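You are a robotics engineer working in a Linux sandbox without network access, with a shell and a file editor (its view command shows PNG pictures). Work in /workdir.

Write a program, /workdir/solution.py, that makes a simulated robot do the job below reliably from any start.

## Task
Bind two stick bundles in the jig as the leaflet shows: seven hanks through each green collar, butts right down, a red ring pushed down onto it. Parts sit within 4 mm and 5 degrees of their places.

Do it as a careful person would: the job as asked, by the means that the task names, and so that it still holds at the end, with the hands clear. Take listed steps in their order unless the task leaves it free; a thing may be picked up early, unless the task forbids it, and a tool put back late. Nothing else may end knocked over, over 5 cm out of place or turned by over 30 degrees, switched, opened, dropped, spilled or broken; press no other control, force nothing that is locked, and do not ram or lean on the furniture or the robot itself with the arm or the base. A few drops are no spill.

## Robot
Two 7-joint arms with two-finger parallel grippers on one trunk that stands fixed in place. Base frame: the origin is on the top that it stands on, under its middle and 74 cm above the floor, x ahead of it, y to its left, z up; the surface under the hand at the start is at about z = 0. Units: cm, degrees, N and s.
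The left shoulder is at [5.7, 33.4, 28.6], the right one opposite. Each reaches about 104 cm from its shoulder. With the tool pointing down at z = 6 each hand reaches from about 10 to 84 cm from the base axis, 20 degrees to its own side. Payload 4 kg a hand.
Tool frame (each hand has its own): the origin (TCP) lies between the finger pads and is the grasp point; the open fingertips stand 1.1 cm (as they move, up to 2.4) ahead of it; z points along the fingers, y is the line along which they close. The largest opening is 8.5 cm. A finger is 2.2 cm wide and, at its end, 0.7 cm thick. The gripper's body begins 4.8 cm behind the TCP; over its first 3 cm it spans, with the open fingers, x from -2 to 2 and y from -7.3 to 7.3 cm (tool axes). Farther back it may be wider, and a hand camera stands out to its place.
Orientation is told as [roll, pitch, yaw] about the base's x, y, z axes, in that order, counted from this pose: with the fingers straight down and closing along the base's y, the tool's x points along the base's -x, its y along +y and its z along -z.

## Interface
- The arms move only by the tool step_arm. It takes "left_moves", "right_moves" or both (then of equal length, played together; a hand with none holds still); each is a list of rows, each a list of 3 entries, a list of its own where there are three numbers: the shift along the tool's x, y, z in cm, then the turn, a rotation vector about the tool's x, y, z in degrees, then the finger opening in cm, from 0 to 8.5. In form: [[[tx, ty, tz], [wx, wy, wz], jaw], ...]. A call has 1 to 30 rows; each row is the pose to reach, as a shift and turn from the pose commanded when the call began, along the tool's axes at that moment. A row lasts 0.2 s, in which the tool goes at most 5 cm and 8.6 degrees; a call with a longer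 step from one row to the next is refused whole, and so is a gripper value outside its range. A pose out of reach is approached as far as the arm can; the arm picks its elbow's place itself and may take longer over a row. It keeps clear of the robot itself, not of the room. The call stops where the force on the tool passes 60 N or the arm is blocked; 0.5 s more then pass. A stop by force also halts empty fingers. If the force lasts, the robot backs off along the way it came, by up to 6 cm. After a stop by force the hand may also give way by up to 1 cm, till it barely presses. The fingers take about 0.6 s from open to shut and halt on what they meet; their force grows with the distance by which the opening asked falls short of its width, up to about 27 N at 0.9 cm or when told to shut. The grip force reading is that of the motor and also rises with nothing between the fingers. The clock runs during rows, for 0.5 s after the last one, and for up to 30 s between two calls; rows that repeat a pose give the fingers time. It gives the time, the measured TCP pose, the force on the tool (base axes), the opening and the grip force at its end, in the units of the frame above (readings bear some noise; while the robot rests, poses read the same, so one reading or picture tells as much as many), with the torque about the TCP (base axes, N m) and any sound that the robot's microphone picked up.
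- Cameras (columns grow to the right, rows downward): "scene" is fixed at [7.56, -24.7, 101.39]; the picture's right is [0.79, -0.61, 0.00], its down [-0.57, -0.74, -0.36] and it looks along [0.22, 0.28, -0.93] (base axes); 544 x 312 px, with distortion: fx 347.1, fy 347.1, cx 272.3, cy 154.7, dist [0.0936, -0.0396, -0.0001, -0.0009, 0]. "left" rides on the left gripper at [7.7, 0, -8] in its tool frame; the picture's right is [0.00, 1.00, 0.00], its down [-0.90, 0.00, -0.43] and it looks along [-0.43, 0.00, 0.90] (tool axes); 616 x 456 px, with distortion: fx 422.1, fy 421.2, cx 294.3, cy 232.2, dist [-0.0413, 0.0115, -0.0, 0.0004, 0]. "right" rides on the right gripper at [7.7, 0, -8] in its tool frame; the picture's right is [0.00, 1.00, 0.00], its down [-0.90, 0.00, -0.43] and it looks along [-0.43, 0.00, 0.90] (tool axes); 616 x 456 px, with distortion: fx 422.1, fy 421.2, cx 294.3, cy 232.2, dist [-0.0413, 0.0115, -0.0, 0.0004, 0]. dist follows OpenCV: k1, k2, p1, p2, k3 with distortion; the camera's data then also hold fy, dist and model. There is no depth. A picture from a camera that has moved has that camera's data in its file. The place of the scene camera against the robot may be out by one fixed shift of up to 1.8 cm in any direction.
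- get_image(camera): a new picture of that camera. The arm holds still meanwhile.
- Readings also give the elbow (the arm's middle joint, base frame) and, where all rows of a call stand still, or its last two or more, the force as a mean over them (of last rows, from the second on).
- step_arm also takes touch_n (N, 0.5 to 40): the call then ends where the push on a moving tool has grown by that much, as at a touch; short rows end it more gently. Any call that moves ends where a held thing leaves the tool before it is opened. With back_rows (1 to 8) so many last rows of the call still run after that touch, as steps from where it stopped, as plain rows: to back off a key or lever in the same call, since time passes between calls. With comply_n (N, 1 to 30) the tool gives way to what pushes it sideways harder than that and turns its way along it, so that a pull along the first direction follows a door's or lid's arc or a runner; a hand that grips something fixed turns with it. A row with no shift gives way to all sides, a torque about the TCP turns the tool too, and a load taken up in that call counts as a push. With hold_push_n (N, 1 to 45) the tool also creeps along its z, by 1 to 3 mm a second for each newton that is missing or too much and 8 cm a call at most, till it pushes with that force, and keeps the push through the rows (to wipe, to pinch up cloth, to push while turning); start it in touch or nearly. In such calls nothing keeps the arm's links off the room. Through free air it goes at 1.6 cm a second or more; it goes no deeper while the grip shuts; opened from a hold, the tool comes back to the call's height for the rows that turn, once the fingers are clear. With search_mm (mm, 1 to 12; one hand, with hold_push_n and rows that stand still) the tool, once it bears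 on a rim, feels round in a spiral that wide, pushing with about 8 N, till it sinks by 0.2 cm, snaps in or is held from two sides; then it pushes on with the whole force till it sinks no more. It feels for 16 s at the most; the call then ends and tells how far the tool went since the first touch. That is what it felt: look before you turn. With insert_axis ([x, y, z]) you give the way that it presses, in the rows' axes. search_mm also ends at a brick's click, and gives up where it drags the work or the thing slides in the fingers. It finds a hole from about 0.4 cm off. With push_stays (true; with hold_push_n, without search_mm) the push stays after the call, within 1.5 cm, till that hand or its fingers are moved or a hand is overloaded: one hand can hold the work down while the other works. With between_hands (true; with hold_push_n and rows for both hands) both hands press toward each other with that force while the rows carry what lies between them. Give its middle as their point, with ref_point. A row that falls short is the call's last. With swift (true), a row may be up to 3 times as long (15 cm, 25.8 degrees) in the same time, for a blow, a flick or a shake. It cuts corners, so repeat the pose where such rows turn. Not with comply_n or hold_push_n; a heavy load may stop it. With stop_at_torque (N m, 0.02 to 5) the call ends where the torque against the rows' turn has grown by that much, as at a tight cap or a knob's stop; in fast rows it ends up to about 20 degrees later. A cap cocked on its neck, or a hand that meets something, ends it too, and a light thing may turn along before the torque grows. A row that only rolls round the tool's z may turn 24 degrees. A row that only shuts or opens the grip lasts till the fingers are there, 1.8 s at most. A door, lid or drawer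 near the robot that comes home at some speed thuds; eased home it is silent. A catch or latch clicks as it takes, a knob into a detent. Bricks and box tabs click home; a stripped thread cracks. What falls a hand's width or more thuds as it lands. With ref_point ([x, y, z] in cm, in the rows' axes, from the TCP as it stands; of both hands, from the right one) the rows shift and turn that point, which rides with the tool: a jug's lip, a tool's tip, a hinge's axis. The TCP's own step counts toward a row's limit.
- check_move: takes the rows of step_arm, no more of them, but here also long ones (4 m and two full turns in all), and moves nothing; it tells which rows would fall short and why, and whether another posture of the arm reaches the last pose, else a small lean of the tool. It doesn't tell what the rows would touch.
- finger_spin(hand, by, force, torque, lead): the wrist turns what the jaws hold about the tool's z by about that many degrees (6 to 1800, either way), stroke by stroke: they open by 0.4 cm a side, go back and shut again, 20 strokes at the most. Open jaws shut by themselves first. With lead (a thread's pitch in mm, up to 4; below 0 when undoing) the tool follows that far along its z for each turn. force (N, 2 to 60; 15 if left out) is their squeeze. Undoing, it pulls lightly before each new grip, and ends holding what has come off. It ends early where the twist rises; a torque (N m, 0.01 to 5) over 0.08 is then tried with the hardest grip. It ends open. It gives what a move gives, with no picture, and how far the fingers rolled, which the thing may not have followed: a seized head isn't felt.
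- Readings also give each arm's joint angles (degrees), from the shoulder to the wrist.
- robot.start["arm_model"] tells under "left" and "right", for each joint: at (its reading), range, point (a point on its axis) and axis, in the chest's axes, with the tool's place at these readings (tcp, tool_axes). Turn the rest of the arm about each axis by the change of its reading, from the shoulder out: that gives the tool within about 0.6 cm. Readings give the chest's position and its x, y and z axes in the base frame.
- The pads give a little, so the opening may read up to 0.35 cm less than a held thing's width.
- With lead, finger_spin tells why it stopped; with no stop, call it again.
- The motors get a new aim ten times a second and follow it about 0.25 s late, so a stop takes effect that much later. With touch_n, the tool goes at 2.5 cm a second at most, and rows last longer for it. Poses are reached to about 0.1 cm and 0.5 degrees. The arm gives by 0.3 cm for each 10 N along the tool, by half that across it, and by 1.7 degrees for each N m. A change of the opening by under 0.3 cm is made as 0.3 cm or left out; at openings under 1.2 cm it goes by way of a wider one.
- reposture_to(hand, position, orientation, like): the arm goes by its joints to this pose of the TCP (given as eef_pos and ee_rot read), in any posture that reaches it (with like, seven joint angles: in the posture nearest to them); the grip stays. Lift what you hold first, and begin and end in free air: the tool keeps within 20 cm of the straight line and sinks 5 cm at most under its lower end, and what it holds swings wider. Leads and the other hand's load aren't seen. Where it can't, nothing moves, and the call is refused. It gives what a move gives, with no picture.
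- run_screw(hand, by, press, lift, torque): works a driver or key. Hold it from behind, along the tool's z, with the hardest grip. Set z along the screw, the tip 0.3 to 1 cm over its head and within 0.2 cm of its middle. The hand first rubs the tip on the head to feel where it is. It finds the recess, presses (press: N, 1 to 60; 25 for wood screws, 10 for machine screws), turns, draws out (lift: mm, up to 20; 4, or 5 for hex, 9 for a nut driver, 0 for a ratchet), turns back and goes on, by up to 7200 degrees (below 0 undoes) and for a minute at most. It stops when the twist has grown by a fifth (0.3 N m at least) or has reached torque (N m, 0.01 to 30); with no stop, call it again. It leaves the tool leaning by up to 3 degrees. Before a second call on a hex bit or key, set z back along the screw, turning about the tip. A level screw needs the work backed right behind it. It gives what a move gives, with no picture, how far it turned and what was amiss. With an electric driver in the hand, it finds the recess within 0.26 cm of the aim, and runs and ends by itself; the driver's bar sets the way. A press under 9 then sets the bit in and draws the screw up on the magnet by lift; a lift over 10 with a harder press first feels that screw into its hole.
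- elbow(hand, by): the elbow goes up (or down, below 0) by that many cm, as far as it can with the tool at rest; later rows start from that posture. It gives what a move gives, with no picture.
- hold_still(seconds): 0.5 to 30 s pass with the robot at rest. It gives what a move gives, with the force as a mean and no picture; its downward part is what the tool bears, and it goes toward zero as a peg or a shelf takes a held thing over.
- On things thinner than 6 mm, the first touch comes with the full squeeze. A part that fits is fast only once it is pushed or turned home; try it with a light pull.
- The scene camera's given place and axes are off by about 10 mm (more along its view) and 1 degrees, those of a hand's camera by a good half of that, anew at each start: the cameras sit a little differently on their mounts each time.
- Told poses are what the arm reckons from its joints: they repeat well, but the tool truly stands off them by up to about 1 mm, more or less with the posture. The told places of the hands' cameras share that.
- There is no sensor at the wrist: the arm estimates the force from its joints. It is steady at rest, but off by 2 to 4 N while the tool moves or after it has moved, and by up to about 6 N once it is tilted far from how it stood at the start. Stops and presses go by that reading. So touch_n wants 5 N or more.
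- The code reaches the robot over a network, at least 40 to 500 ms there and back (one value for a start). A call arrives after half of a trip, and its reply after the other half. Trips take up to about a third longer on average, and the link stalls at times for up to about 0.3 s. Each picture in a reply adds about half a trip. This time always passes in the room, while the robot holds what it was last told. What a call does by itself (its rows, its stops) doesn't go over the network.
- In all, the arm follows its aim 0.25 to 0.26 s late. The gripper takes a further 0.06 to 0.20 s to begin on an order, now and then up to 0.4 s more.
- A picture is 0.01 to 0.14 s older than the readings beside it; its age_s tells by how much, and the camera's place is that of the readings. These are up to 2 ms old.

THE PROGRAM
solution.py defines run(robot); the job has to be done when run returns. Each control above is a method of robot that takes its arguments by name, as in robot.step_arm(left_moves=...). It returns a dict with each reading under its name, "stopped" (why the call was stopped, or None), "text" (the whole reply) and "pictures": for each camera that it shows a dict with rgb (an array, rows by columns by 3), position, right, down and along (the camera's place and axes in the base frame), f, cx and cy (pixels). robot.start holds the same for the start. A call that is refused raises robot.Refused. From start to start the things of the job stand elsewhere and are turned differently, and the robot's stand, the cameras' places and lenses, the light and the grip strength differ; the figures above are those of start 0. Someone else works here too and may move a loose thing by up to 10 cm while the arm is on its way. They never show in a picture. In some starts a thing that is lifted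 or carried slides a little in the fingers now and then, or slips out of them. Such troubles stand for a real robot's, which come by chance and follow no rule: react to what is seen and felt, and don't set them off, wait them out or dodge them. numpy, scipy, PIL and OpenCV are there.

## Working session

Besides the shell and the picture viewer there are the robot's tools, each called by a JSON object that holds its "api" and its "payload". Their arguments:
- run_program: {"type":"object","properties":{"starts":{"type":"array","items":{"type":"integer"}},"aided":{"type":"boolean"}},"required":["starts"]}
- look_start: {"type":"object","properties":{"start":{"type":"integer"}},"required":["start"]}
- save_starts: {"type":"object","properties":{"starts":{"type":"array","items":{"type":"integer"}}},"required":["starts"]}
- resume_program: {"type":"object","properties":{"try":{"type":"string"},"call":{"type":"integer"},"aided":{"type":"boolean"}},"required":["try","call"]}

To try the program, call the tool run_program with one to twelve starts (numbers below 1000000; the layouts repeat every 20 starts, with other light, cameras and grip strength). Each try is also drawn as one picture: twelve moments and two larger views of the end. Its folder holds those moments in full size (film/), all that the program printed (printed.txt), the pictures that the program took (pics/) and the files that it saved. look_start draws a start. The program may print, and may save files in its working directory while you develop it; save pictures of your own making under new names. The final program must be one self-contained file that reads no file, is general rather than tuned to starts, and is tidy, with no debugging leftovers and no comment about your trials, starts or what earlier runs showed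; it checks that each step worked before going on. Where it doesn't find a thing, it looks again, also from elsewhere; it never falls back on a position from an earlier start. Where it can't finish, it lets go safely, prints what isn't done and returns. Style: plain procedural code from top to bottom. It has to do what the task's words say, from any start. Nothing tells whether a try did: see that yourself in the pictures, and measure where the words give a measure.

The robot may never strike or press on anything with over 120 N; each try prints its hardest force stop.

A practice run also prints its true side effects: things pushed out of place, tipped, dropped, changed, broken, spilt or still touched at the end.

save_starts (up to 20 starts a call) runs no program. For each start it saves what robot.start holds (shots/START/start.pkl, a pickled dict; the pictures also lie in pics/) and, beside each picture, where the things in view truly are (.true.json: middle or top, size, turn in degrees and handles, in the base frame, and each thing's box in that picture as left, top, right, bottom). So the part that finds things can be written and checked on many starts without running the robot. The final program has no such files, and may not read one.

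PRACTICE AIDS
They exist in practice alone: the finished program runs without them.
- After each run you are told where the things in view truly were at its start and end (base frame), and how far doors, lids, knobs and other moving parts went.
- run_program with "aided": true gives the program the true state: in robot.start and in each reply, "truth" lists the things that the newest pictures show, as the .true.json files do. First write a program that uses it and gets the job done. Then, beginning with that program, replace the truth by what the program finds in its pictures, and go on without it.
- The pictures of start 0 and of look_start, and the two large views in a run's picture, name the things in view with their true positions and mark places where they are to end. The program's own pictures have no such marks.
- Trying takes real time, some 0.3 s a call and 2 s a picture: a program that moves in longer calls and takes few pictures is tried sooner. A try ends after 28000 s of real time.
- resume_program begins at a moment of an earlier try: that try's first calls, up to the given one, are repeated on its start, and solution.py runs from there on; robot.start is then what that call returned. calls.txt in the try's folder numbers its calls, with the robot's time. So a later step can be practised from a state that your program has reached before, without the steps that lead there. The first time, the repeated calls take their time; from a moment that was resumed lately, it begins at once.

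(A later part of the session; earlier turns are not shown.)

```bash
cd /workdir && ls && cat build.sh && cat src/a_head.py src/b_vision.py
```

```text
build.sh
pics
runs
scratch
shots
solution.py
src
start0
#!/bin/sh
cd /workdir; cat src/[a-z]_*.py > solution.py; python3 -c "import solution"
"""Bind two stick bundles in the jig: collars, centre hanks, outer hanks, rings.

Lengths are in cm and angles in degrees. A hand's pose is (x, y, z, yaw, pitch), so its fingers
always close along a level line. A place on the table is (x, y, yaw). Collars and rings are "bands".
Each hand serves the socket and the rack on its own side.
"""
from itertools import combinations, product
from types import SimpleNamespace

import cv2
import numpy as np
from scipy.ndimage import gaussian_filter1d, map_coordinates, maximum_filter
from scipy.optimize import least_squares, minimize
from scipy.spatial import KDTree
from scipy.spatial.transform import Rotation

# The robot.
SIDE = {'left': 1, 'right': -1}
OTHER = {'left': 'right', 'right': 'left'}
CAMERA = np.array([7.7, 0, -8])
CAMERA_TILT = 25.7
UPPER_ARM, FOREARM, WRIST = 42.0, 31.4, 31.0
TRAVEL_Z = 34.0
UP = np.array([0, 0, 1.0])

# The jig, the racks and the parts.
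SOCKET_Y, RIM_Z, LEDGE_Z, FLOOR_Z, CELL_PITCH = 7.0, 4.15, 3.4, 1.2, 1.37
RACK_OFFSET, RACK_Z, HOLE_FLOOR_Z = (5.0, 26.0), 4.0, 0.8
HOLES = [(2.5, -7.5), (-2.5, -5), (2.5, -2.5), (-2.5, 0), (2.5, 2.5), (-2.5, 5), (2.5, 7.5)]
BAND_R, BORE_R = 2.35, 2.07
HEIGHT = {'collar': 2.8, 'ring': 1.6}
HANK_LENGTH, HANK_R, TIES = 25.0, 0.6, (7.8, 15.33)
COLLAR_TOP_Z = LEDGE_Z + HEIGHT['collar']
BUNDLE_TOP_Z = FLOOR_Z + HANK_LENGTH

bot = SimpleNamespace()


class Mishap(Exception):
    """A step went wrong and has to be begun again."""


# ---------------------------------------------------------------- pictures

def prepare(shot, hand):
    """A picture with its camera and the measures of colour and edges that the finders use."""
    rgb = shot['rgb'].astype(np.float32)
    log = np.log(cv2.GaussianBlur(rgb, (0, 0), 0.7) + 12)
    slope = cv2.Sobel(log, -1, 1, 0, scale=1 / 8) + 1j * cv2.Sobel(log, -1, 0, 1, scale=1 / 8)
    square = (slope ** 2).sum(2)
    red = log @ np.float32([1, -2, 1])
    return SimpleNamespace(
        hand=hand, shot=shot, log=log, red=red - np.median(red), yellow=log @ np.float32([0.5, 0.5, -1]),
        edges=square / (abs(square) + 0.002), origin=np.array(shot['position'], float),
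        axes=np.column_stack([shot['right'], shot['down'], shot['along']]))


def camera(pic):
    """The true place and axes of a picture's camera."""
    mount = bot.mount[pic.hand]
    return pic.origin + pic.axes @ mount[:3], pic.axes @ Rotation.from_rotvec(mount[3:], degrees=True).as_matrix()


def project(pic, points):
    """Pixels (column + 1j * row) of points in the base frame."""
    eye, axes = camera(pic)
    seen, shot = (points - eye) @ axes, pic.shot
    ray = (seen[..., 0] + 1j * seen[..., 1]) / np.maximum(seen[..., 2], 1)
    r2 = np.minimum(abs(ray) ** 2, 1.5)
    k1, k2, p1, p2, _ = shot['dist']
    ray = ray * (1 + k1 * r2 + k2 * r2 ** 2) + 2 * r2 * (p2 + 1j * p1) + ray ** 2 * (p2 - 1j * p1)
    return shot['f'] * ray.real + shot['cx'] + 1j * (shot['fy'] * ray.imag + shot['cy'])


def back_project(pic, pixel, z):
    """The point at height z that a pixel shows."""
    eye, axes = camera(pic)
    shot = pic.shot
    lens = np.array([[shot['f'], 0, shot['cx']], [0, shot['fy'], shot['cy']], [0, 0, 1]])
    ray = axes @ [*cv2.undistortPoints(np.array([[pixel]], float), lens, np.array(shot['dist'], float))[0, 0], 1]
    return eye + ray * (z - eye[2]) / min(ray[2], -0.05)


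def sample(image, pixels, order=1):
    return map_coordinates(image, [pixels.imag, pixels.real], order=order, mode='nearest')


def inside(pic, pixels):
    rows, columns = pic.red.shape
    return (abs(pixels.real - columns / 2) < columns / 2 - 4) & (abs(pixels.imag - rows / 2) < rows / 2 - 4)


# ---------------------------------------------------------------- outlines: arrays of (point, tangent)

def circle(x, y, z, radius, count):
    angle = np.arange(count) * 2 * np.pi / count
    out = np.column_stack([np.cos(angle), np.sin(angle), 0 * angle])
    return np.stack([[x, y, z] + radius * out, np.cross(UP, out)], 1)


def rectangle(half_x, half_y, z):
    return np.array([[[x, y, z], [0, 1, 0]] for x in (-half_x, half_x) for y in np.arange(0.5 - half_y, half_y, 0.5)]
                    + [[[x, y, z], [1, 0, 0]] for y in (-half_y, half_y) for x in np.arange(0.5 - half_x, half_x, 0.25)])


def turned(yaw):
    return Rotation.from_euler('z', yaw, degrees=True).as_matrix()


def at(place, x, y, z):
    """The base frame's point for a point given in the axes of a place."""
    return turned(place[2]) @ [x, y, z] + [*place[:2], 0]


def placed(outline, place):
    return outline @ turned(place[2]).T + [[*place[:2], 0], [0, 0, 0]]


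def trace(pic, outline):
    """Pixels of an outline, and its normals there."""
    pixels = project(pic, outline[..., 0, :])
    ahead = project(pic, outline[..., 0, :] + 0.01 * outline[..., 1, :]) - pixels
    return pixels, 1j * ahead / (abs(ahead) + 1e-9)


def match(pic, outline, reach, step):
    """Shifts of an outline on a level grid, and how well each follows the picture's edges (up to 1)."""
    xs, ys = (np.arange(-r, r + step / 2, step) for r in reach)
    shifts = np.stack(np.meshgrid(xs, ys, 0.0, indexing='ij'), -1)[:, :, 0]
    score = 0
    for (point, _), normal in zip(outline, trace(pic, outline)[1]):
        pixels = project(pic, point + shifts)
        score = score + (sample(pic.edges, pixels, 0) / normal ** 2).real * inside(pic, pixels)
    return shifts, score / len(outline)


def edges_near(pic, outline, reach):
    """The strongest edge across each point of an outline: pixels, normals and whether there is one."""
    pixels, normals = trace(pic, outline)
    steps = np.arange(-reach - 0.5, reach + 0.6, 0.1)
    across = pixels[:, None] + steps * normals[:, None]
    light = np.exp(pic.log)
    slope = np.linalg.norm([gaussian_filter1d(sample(light[..., c], across), 5, order=1, mode='nearest')
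                            for c in range(3)], axis=0)
    best = slope.argmax(1)
    found = (abs(steps[best]) < reach - 0.3) & (slope.max(1) > 0.4) & inside(pic, pixels)
    return pixels + steps[best] * normals, normals, found


def misfit(pic, outline, edges):
    pixels, normals, found = edges
    return ((project(pic, outline[:, 0]) - pixels) / normals).real[found]


# ---------------------------------------------------------------- the jig and the racks

RIM = np.concatenate([circle(0, 0, RIM_Z, radius, 48) for radius in (3.36, 2.63)])
JIG = np.concatenate([placed(RIM, (0, y, 0)) for y in (-SOCKET_Y, SOCKET_Y)]
                     + [circle(x, y, 1.33, 0.35, 10) for x in (-3, 3) for y in (-11.8, 11.8)])
RACK = rectangle(4.5, 9.5, RACK_Z)


def find_jig(pic):
    """The jig's place, from the rims of its two sockets, or None."""
    middle = back_project(pic, (pic.shot['cx'], pic.shot['cy']), 0)
    shifts, score = match(pic, placed(RIM[::2], (*middle[:2], 0)), (30, 30), 0.2)
    peaks = (score == maximum_filter(score, 15)) & (score > 0.3)
    pairs = [(s + t, a, b) for (s, a), (t, b) in combinations(zip(score[peaks], shifts[peaks] + middle), 2)
             if abs(np.linalg.norm(a - b) - 2 * SOCKET_Y) < 0.7]
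    if not pairs:
        return None
    _, a, b = max(pairs, key=lambda pair: pair[0])
    along = (a - b) * np.sign(a[1] - b[1])
    return np.array([*(a + b)[:2] / 2, np.degrees(np.arctan2(-along[0], along[1]))])


def calibrate(hand, pics, place):
    """Fits the hand camera's mount and the jig's place to several views. Returns the place, or None."""
    bot.mount[hand] = np.zeros(6)
    rims = []
    for pic, y in product(pics, (-SOCKET_Y, SOCKET_Y)):
        centre = at(place, 0, y, RIM_Z)
        shifts, score = match(pic, placed(RIM[::2], (*centre[:2], 0)), (3, 3), 0.1)
        if score.max() > 0.3:
            rims.append((pic, y, project(pic, centre + shifts[score == score.max()][0])))
    if len(rims) < 6:
        return None

    def rim_errors(v):
        bot.mount[hand] = v[3:]
        errors = np.array([project(pic, at(v, 0, y, RIM_Z)) - pixel for pic, y, pixel in rims])
        return np.concatenate([errors.real, errors.imag, v[3:]])

    def edge_errors(v, edges):
        bot.mount[hand] = v[3:]
        return np.concatenate([misfit(pic, placed(JIG, v), e) for pic, e in zip(pics, edges)] + [v[3:]])

    fit = least_squares(rim_errors, np.r_[place, np.zeros(6)], loss='soft_l1')
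    for reach in (3, 2, 2):
        bot.mount[hand] = fit.x[3:]
        edges = [edges_near(pic, placed(JIG, fit.x), reach) for pic in pics]
        fit = least_squares(edge_errors, fit.x, args=(edges,), loss='soft_l1', f_scale=0.3)
    bot.mount[hand] = fit.x[3:]
    note('calibrate', hand, len(rims), fit.x, len(fit.fun), np.median(abs(fit.fun)))
    return fit.x[:3] if np.median(abs(fit.fun)) < 0.6 else None


def refine(pic, outline, place):
    """A place shifted so that the outline lies on the picture's edges, or None where it doesn't."""
    shift = np.zeros(2)
    for reach in (4, 2):
        edges = edges_near(pic, placed(outline, place + [*shift, 0]), reach * max(1, 30 / pic.origin[2]))
        if edges[2].sum() < 30:
            return None
        fit = least_squares(lambda v: misfit(pic, placed(outline, place + [*v, 0]), edges), shift,
                            loss='cauchy', f_scale=0.5)
        shift = fit.x
    note('refine', shift, len(fit.fun), np.mean(abs(fit.fun) < 1))
    return place + [*shift, 0] if np.mean(abs(fit.fun) < 1) > 0.4 else None


def find_rack(pic, near):
    """The place of the rack that stands near the given place, or None."""
    tries = [(*match(pic, placed(RACK[::2], near + [0, 0, turn]), (8, 8), 0.1), turn) for turn in (-4, -2, 0, 2, 4)]
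    shifts, score, turn = max(tries, key=lambda t: t[1].max())
    note('rack', score.max(), shifts[score == score.max()][0], turn)
    if score.max() < 0.25:
        return None
    return refine(pic, RACK, near + [*shifts[score == score.max()][0, :2], turn])


# ---------------------------------------------------------------- collars and rings ("bands")

def band_mask(pic, kind):
    """The pixels that have a band's colour."""
    return np.uint8(pic.red > 0.4 if kind == 'ring' else pic.red < -0.35)


def silhouette(eye, centre, axis, height):
    """Points on the outer border of a band and on the border of the hole, as seen from an eye."""
    rise = (eye - centre) @ axis
    axis, rise = axis * np.sign(rise), max(abs(rise), 0.1)
    toward = eye - centre - rise * axis
    away = np.linalg.norm(toward)
    angle = np.arange(48) * np.pi / 24
    out = (np.outer(np.cos(angle), toward) + np.outer(np.sin(angle), np.cross(axis, toward))) / away
    facing = np.cos(angle) * away
    outer = centre + BAND_R * out + np.outer(np.where(facing > BAND_R, -0.5, 0.5), axis * (height - 0.2))
    inner = centre + BORE_R * out + np.outer(np.where(facing > BORE_R, 0.5, -0.5), axis * (height - 0.4))
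    return outer, inner[2 * abs(facing - BORE_R) * BORE_R * rise > height * (away ** 2 + BORE_R ** 2)]


def fit_band(pic, kind, centre, axis, slack, tilt=0.0, height=None):
    """Fits a band to the border of its colour, from a guess that may be off by slack (x, y, z) and tilt.

    Returns its centre and axis, and the share of its outline that lies on that border.
    """
    mask = band_mask(pic, kind)
    gap = cv2.distanceTransform(1 - mask, cv2.DIST_L2, 5) - cv2.distanceTransform(mask, cv2.DIST_L2, 5)
    gap = cv2.GaussianBlur(gap, (0, 0), 1.0)
    eye = camera(pic)[0]
    scale = pic.shot['f'] / np.linalg.norm(centre - eye)
    freedom = np.array([*slack, *[np.radians(tilt)] * 3, 0.05])

    def pose(v):
        return centre + (v * freedom)[:3], Rotation.from_rotvec((v * freedom)[3:6]).apply(axis)

    def errors(v):
        outer, inner = silhouette(eye, *pose(v), height or HEIGHT[kind])
        pixels = project(pic, np.concatenate([outer, inner]))
        return (sample(gap, pixels) / scale + v[6] * freedom[6])[inside(pic, pixels)]

    def cost(v, width):
        return np.log1p((errors(v) / width) ** 2).sum() / max(len(errors(v)), 1) + 0.01 * v @ v

    v = np.zeros(7)
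    for width in (0.5, 0.1):
        v = minimize(cost, v, args=(width,), method='BFGS', options={'eps': 0.01, 'gtol': 1e-3}).x
    return *pose(v), np.sum(abs(errors(v)) < max(0.13, 1.2 / scale)) / max(len(errors(v)), 48)


def find_bands(pic, kind, floor=0.0):
    """The bands of a kind that stand on a level floor, as (centre, axis, quality)."""
    count, _, boxes, middles = cv2.connectedComponentsWithStats(band_mask(pic, kind))
    found = []
    for (x, y, width, depth, area), middle in zip(boxes[1:], middles[1:]):
        centre = back_project(pic, (x + width / 2, y + depth / 2), floor + HEIGHT[kind] / 2)
        scale = pic.shot['f'] / np.linalg.norm(centre - pic.origin)
        if area > 2 * scale ** 2 and 4 < max(width, depth) / scale < 8:
            found.append(fit_band(pic, kind, centre, UP, (1, 1, 0)))
    return found


# ---------------------------------------------------------------- a hank between the fingers

def peaks(profile):
    """A profile in units of its usual spread."""
    return profile / (1.5 * np.median(abs(profile)) + 1e-9)


def fit_hank(pic, grip, axes, length):
    """Measures a hank that hangs from the grip point along the z of axes, about length long.

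    Returns its butt, the direction from top to butt, and how clearly both ties showed.
    """
    eye = (camera(pic)[0] - grip) @ axes

    def seen(image, x, y, z):
        return sample(image, project(pic, grip + np.stack(np.broadcast_arrays(x, y, z), -1) @ axes.T))

    # Sideways: the straight strip that stands out best.
    zs, ys = np.arange(5, length - 1, 0.4), np.arange(-2.5, 2.51, 0.025)
    strip = 0
    for image in (pic.yellow, -0.3 * pic.log[..., 2]):
        slope = np.clip(gaussian_filter1d(seen(image, 0, ys, zs[:, None]), 2.5, order=1), -0.03, 0.03)
        strip = strip + np.roll(slope, 23, 1) - np.roll(slope, -23, 1)
    y_top, y_butt = np.meshgrid(np.arange(-0.5, 0.51, 0.02), np.arange(-1.5, 1.51, 0.02))
    line = y_top[..., None] + (y_butt - y_top)[..., None] * zs / length
    score = map_coordinates(strip, [np.indices(line.shape)[2], (line - ys[0]) / 0.025], order=1).mean(-1)
    y_top, y_butt = y_top.flat[score.argmax()], y_butt.flat[score.argmax()]

    # Lengthways: the white ties and the butt, by the angle under which the camera sees them.
    def bearing(x, z):
        return np.degrees(np.arctan2(eye[0] - HANK_R - x, z - eye[2]))

    rays = np.arange(1, 40, 0.02)
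    slant = np.tan(np.radians(rays))[:, None]
    depth = np.minimum((eye[0] - HANK_R) / slant, length - eye[2])
    round_ = np.radians(np.linspace(-50, 50, 13))
    front = (eye[0] - depth * slant + HANK_R * (np.cos(round_) - 1),
             y_top + (y_butt - y_top) * (eye[2] + depth) / length + HANK_R * np.sin(round_), eye[2] + depth)
    straw = seen(pic.yellow, *front).mean(1)
    tie = peaks(gaussian_filter1d(straw - 0.5 * seen(pic.log[..., 2], *front).mean(1), 9, order=2))
    butt = peaks(gaussian_filter1d(straw, 12, order=1))

    def marks(x_top, x_butt, slide):
        return [bearing(x_butt + (x_top - x_butt) * h / length, length + slide - h) for h in (0.75, *TIES)]

    grid = np.meshgrid(np.arange(-0.8, 0.81, 0.1), np.arange(-5, 5, 0.04), np.arange(-1.5, 2.6, 0.1))
    score = sum(weight * np.arcsinh(np.interp(mark, rays, profile) / 2)
                for mark, profile, weight in zip(marks(*grid), (butt, tie, tie), (0.7, 1, 1)))
    score -= 0.15 * sum(np.log1p((values / 0.3) ** 2) for values in grid)
    guess = [values.flat[score.argmax()] for values in grid]
    found = [np.where(abs(rays - mark) < 0.3, profile, -np.inf).argmax()
             for mark, profile in zip(marks(*guess), (butt, tie, tie))]
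    v = least_squares(lambda v: np.r_[(marks(*v) - rays[found]) / [0.15, 0.04, 0.06], v[0] / 0.25, v[2] / 0.15],
                      guess, loss='cauchy').x
    end = grip + axes @ [v[1], y_butt, length + v[2]]
    down = end - grip - axes @ [v[0], y_top, 0]
    note('hank', np.array(guess), v, np.array([y_top, y_butt]), marks(*v) - rays[found], np.array([butt[found[0]], *tie[found[1:]]]))
    return end, down / np.linalg.norm(down), tie[found[1:]].min()
```

```bash
cd /workdir && cat src/c_motion.py
```

```text
# ---------------------------------------------------------------- moving

def tool_axes(pose):
    pose = np.asarray(pose, float)
    return Rotation.from_euler('yz', pose[..., [4, 3]], degrees=True).as_matrix() * [-1, 1, -1]


def measured(hand):
    """The tool's point and axes as the arm reads them."""
    turn = Rotation.from_euler('xyz', bot.now[hand + '_ee_rot'], degrees=True)
    return np.array(bot.now[hand + '_eef_pos']), turn.as_matrix() * [-1, 1, -1]


def width(hand):
    return bot.now[hand + '_gripper_width']


def between(poses, step, turn):
    """Poses along the straight lines through the given ones, without the first."""
    parts = [np.linspace(a, b, int(max(np.linalg.norm(b[:3] - a[:3]) / step, np.linalg.norm(b[3:] - a[3:]) / turn)) + 2)[1:]
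             for a, b in zip(poses, poses[1:])]
    return np.concatenate(parts)


def play(hand, way, **until):
    """One call of the arm along the way. Keeps track of the commanded pose; tells whether it got there."""
    point, axes = bot.sent[hand]
    rows = [[((pose[:3] - point) @ axes).tolist(),
             Rotation.from_matrix(axes.T @ tool_axes(pose)).as_rotvec(degrees=True).tolist(), bot.jaw[hand]]
            for pose in way]
    bot.now = bot.robot.step_arm(**{hand + '_moves': rows}, **until)
    reached = way[-1]
    if bot.now['stopped']:
        line = between([bot.aim[hand], *way], 0.05, 0.2)
        point, axes = measured(hand)
        off = np.linalg.norm(line[:, :3] - point, axis=1) + 5 * np.linalg.norm(tool_axes(line) - axes, axis=(1, 2))
        reached = line[off.argmin()]
    bot.aim[hand], bot.sent[hand] = reached, (reached[:3], tool_axes(reached))
    return not bot.now['stopped']


def move(hand, *poses, step=4.0, touch=None):
    """Goes through the poses; short ones keep the angles before them. With touch (N), False tells of one."""
    full = [bot.aim[hand]]
    for pose in poses:
        full.append(np.array([*pose, *full[-1][len(pose):]], float))
    way = between(full, step, 7.5)
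    for first in range(0, len(way), 30):
        arrived = play(hand, way[first:first + 30], **({'touch_n': touch} if touch else {}))
        if bot.held[hand] and width(hand) < 0.5 * bot.held[hand]:
            bot.held[hand] = 0
            raise Mishap('the part slipped out of the fingers')
        if not arrived and touch:
            return False
        if not arrived:
            raise Mishap(bot.now['stopped'])
    if not touch and astray(hand):
        bot.sent[hand] = measured(hand)
        play(hand, way[-1:])
        if astray(hand):
            bot.sent[hand] = measured(hand)
            raise Mishap('the arm did not reach its pose')
    return True


def astray(hand):
    point, axes = measured(hand)
    turn = Rotation.from_matrix(axes.T @ bot.sent[hand][1]).magnitude()
    return np.linalg.norm(point - bot.sent[hand][0]) > 0.3 or np.degrees(turn) > 1.0


def shifted(pose, shift):
    return pose + np.r_[shift, 0, 0]


def lifted(pose, z):
    return shifted(pose, UP * max(0, z - pose[2]))


def jaws(hand, opening):
    """Sets the opening and returns the width reached."""
    bot.jaw[hand], bot.held[hand] = float(opening), 0
    play(hand, [bot.aim[hand]])
    return width(hand)


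def grasp(hand, least, most):
    """Shuts the fingers on a part whose width has to lie between least and most."""
    opening = bot.jaw[hand]
    if not least < jaws(hand, 0) < most:
        jaws(hand, opening)
        raise Mishap('the fingers did not close on the part')
    bot.held[hand] = width(hand)


def in_tool(hand, point):
    origin, axes = measured(hand)
    return (point - origin) @ axes


def in_base(hand, point):
    origin, axes = measured(hand)
    return origin + axes @ point


def steered(hand, point, target):
    """The pose that brings a point of the tool to the target, at the present angles."""
    return shifted(bot.aim[hand], target - in_base(hand, point))


def look(hand):
    return prepare(bot.robot.get_image(camera=hand)['pictures'][hand], hand)


def view(target, height, yaw, pitch):
    """The pose in which the camera looks at a spot of the table from a height."""
    axes = tool_axes([0, 0, 0, yaw, pitch])
    along = axes @ [-np.sin(np.radians(CAMERA_TILT)), 0, np.cos(np.radians(CAMERA_TILT))]
    return np.array([*([*target[:2], 0] + along * height / along[2] - axes @ CAMERA), yaw, pitch])


def park(hand):
    """Raises the hand, takes it aside and sets the arm in its elbow-up posture."""
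    home = np.array([38, 42 * SIDE[hand], 44, 90 * SIDE[hand], 0.0])
    move(hand, lifted(bot.aim[hand], home[2]))
    bot.now = bot.robot.reposture_to(hand=hand, position=home[:3].tolist(), orientation=[0, 0, home[3]],
                                     like=[-16, 3, 0, 80, 0, 98, 106])
    bot.aim[hand], bot.sent[hand] = home, (home[:3], tool_axes(home))


def take_turn(hand):
    """Clears the work area for a hand."""
    if bot.working == OTHER[hand]:
        park(OTHER[hand])
    bot.working = hand


# ---------------------------------------------------------------- keeping clear of things

def rod(a, b, radius):
    """A rod as a row of balls (x, y, z, radius)."""
    points = np.linspace(a, b, int(np.linalg.norm(np.subtract(a, b)) / radius) + 2)
    return np.column_stack([points, np.full(len(points), radius)])


HAND = np.concatenate([[(0, 0, -8, 3.0), (-4, 0, -10.2, 2.6), (7.9, 0, -10, 2.2), (0, 0, -WRIST, 5.5)],
                       rod((0, 0, -12), (0, 0, -27), 3.9)]
                      + [[(0, 4.1 * s, 0.5, 1.2), (0, 5 * s, -2.8, 2.0), (0, 5.2 * s, -7, 2.2), (5.8, 2.6 * s, -15.5, 2.6)]
                         for s in (-1, 1)])
ROBOT = np.concatenate([rod((0, 0, 0), (0, 0, 3), 5.8), rod((4.5, 0, 10), (-8, 0, 10), 3.5),
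                        rod((1, 0, 10), (-13, 0, 66), 2.6)] + [rod((6, y, 0), (6, y, 29), 5.5) for y in (-33, 33)])


def obstacles(hand, spot):
    """What the hand has to keep clear of when it works on something that rests at the spot."""
    jig = bot.jig[hand]
    things = [rod(at(jig, x, -12, 0), at(jig, x, 12, 0), 1.3) for x in (-3, 3)]
    for side, s in SIDE.items():
        things += [rod(at(jig, 0, s * SOCKET_Y, 2), at(jig, 0, s * SOCKET_Y, 24.5 if bot.cells[side] else 3), 3.2)]
        things += [rod(at(bot.rack[side], x, -7.5, 1.6), at(bot.rack[side], x, 7.5, 1.6), 2.5) for x in (-2.3, 2.3)]
        things += [rod(hole(side, i), hole(side, i) + [1.2, 0, 24.5], 1.4) for i in bot.holes[side]]
    things += [[(*centre[:2], 0.8, 2.6)] for centres in bot.bands.values() for centre in centres]
    things = np.concatenate(things)
    matter = (np.linalg.norm(things[:, :2] - spot[:2], axis=1) > 2.2) & (things[:, 2] + things[:, 3] > spot[2] + 0.8)
    y = 33 * SIDE[OTHER[hand]]
    return np.concatenate([things[matter], ROBOT, rod((6, y, 29), (8, y, 70), 5.5)])


def margins(hand, poses, things):
    """How far, at the worst of the poses, the arm keeps from things and from the ends of its joints."""
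    axes, shoulder = tool_axes(poses), np.array([6, 33 * SIDE[hand], 28.6])
    wrist = poses[:, :3] - WRIST * axes[:, :, 2]
    span = np.linalg.norm(wrist - shoulder, axis=1, keepdims=True)
    out = (wrist - shoulder) / span
    normal = np.cross(UP, out) / np.linalg.norm(out[:, :2], axis=1, keepdims=True)
    cosine = np.clip((UPPER_ARM ** 2 + span ** 2 - FOREARM ** 2) / (2 * UPPER_ARM * span), -1, 1)
    elbow = shoulder + UPPER_ARM * (cosine * out + np.sqrt(1 - cosine ** 2) * np.cross(out, normal))
    hinge = np.cross(wrist - elbow, axes[:, :, 2])

    def angle(a, b):
        return np.degrees(np.arctan2(np.linalg.norm(np.cross(a, b), axis=1), (a * b).sum(1)))

    bend = angle(wrist - elbow, axes[:, :, 2])
    joints = [span - 25, 70.5 - span, (bend - 10) / 4, (118 - bend) / 4,
              (130 - angle(hinge, normal)) / 4, (165 - angle(hinge, -axes[:, :, 1])) / 4]
    balls = np.concatenate([poses[:, None, :3] + HAND[:, :3] @ axes.transpose(0, 2, 1),
                            np.linspace(wrist, elbow, 6, axis=1)[:, 1:]], 1).reshape(-1, 3)
    radii = np.tile(np.r_[HAND[:, 3], [5.0] * 5], len(poses))
    distance, nearest = KDTree(things[:, :3]).query(balls, 6)
    ahead = (balls - [*bot.jig[hand][:2], 0]) @ turned(bot.jig[hand][2])
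    leaflet = np.maximum(0.87 * (10.5 - ahead[:, 0]) + 0.5 * ahead[:, 2], ahead[:, 2] - 28)
    return np.array([((distance - things[nearest, 3]).min(1) - radii).min(), (leaflet - radii).min(),
                     *map(np.min, joints)])


def routes(hand, goal):
    """Ways to a pose: up to a low or a high level, across directly or by the front of the jig, and down."""
    front = [*at(bot.jig[hand], -5, SIDE[hand] * SOCKET_Y, 0), 90 * SIDE[hand], goal[4]]
    return [[lifted(bot.aim[hand], z), *[lifted(np.array(pose), z) for pose in via], lifted(goal, z), goal]
            for z, via in ((13, []), (TRAVEL_Z, []), (TRAVEL_Z, [front]))]


def best_way(hand, spot, ways):
    """Of several ways to work at a spot, the one that keeps clearest with the plainest pose."""
    things, scored = obstacles(hand, spot), []
    for way in ways:
        gaps = margins(hand, between([bot.aim[hand], *way], 3, 12), things)
        yaw, pitch = way[-1][3:]
        cost = (np.maximum(2.5 - gaps, 0) ** 2).sum() + abs(pitch) / 30 + abs(yaw - 90 * SIDE[hand]) / 200
        scored.append((gaps.min() < -0.3, cost + way[-2][2] / 50 + len(way) / 4, gaps, way))
    blocked, cost, gaps, way = min(scored, key=lambda entry: entry[:2])
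    note('way', hand, spot, len(way), way[-2][2], way[-1], cost, gaps)
    if blocked:
        raise Mishap('there is no clear way to the part')
    return way
```

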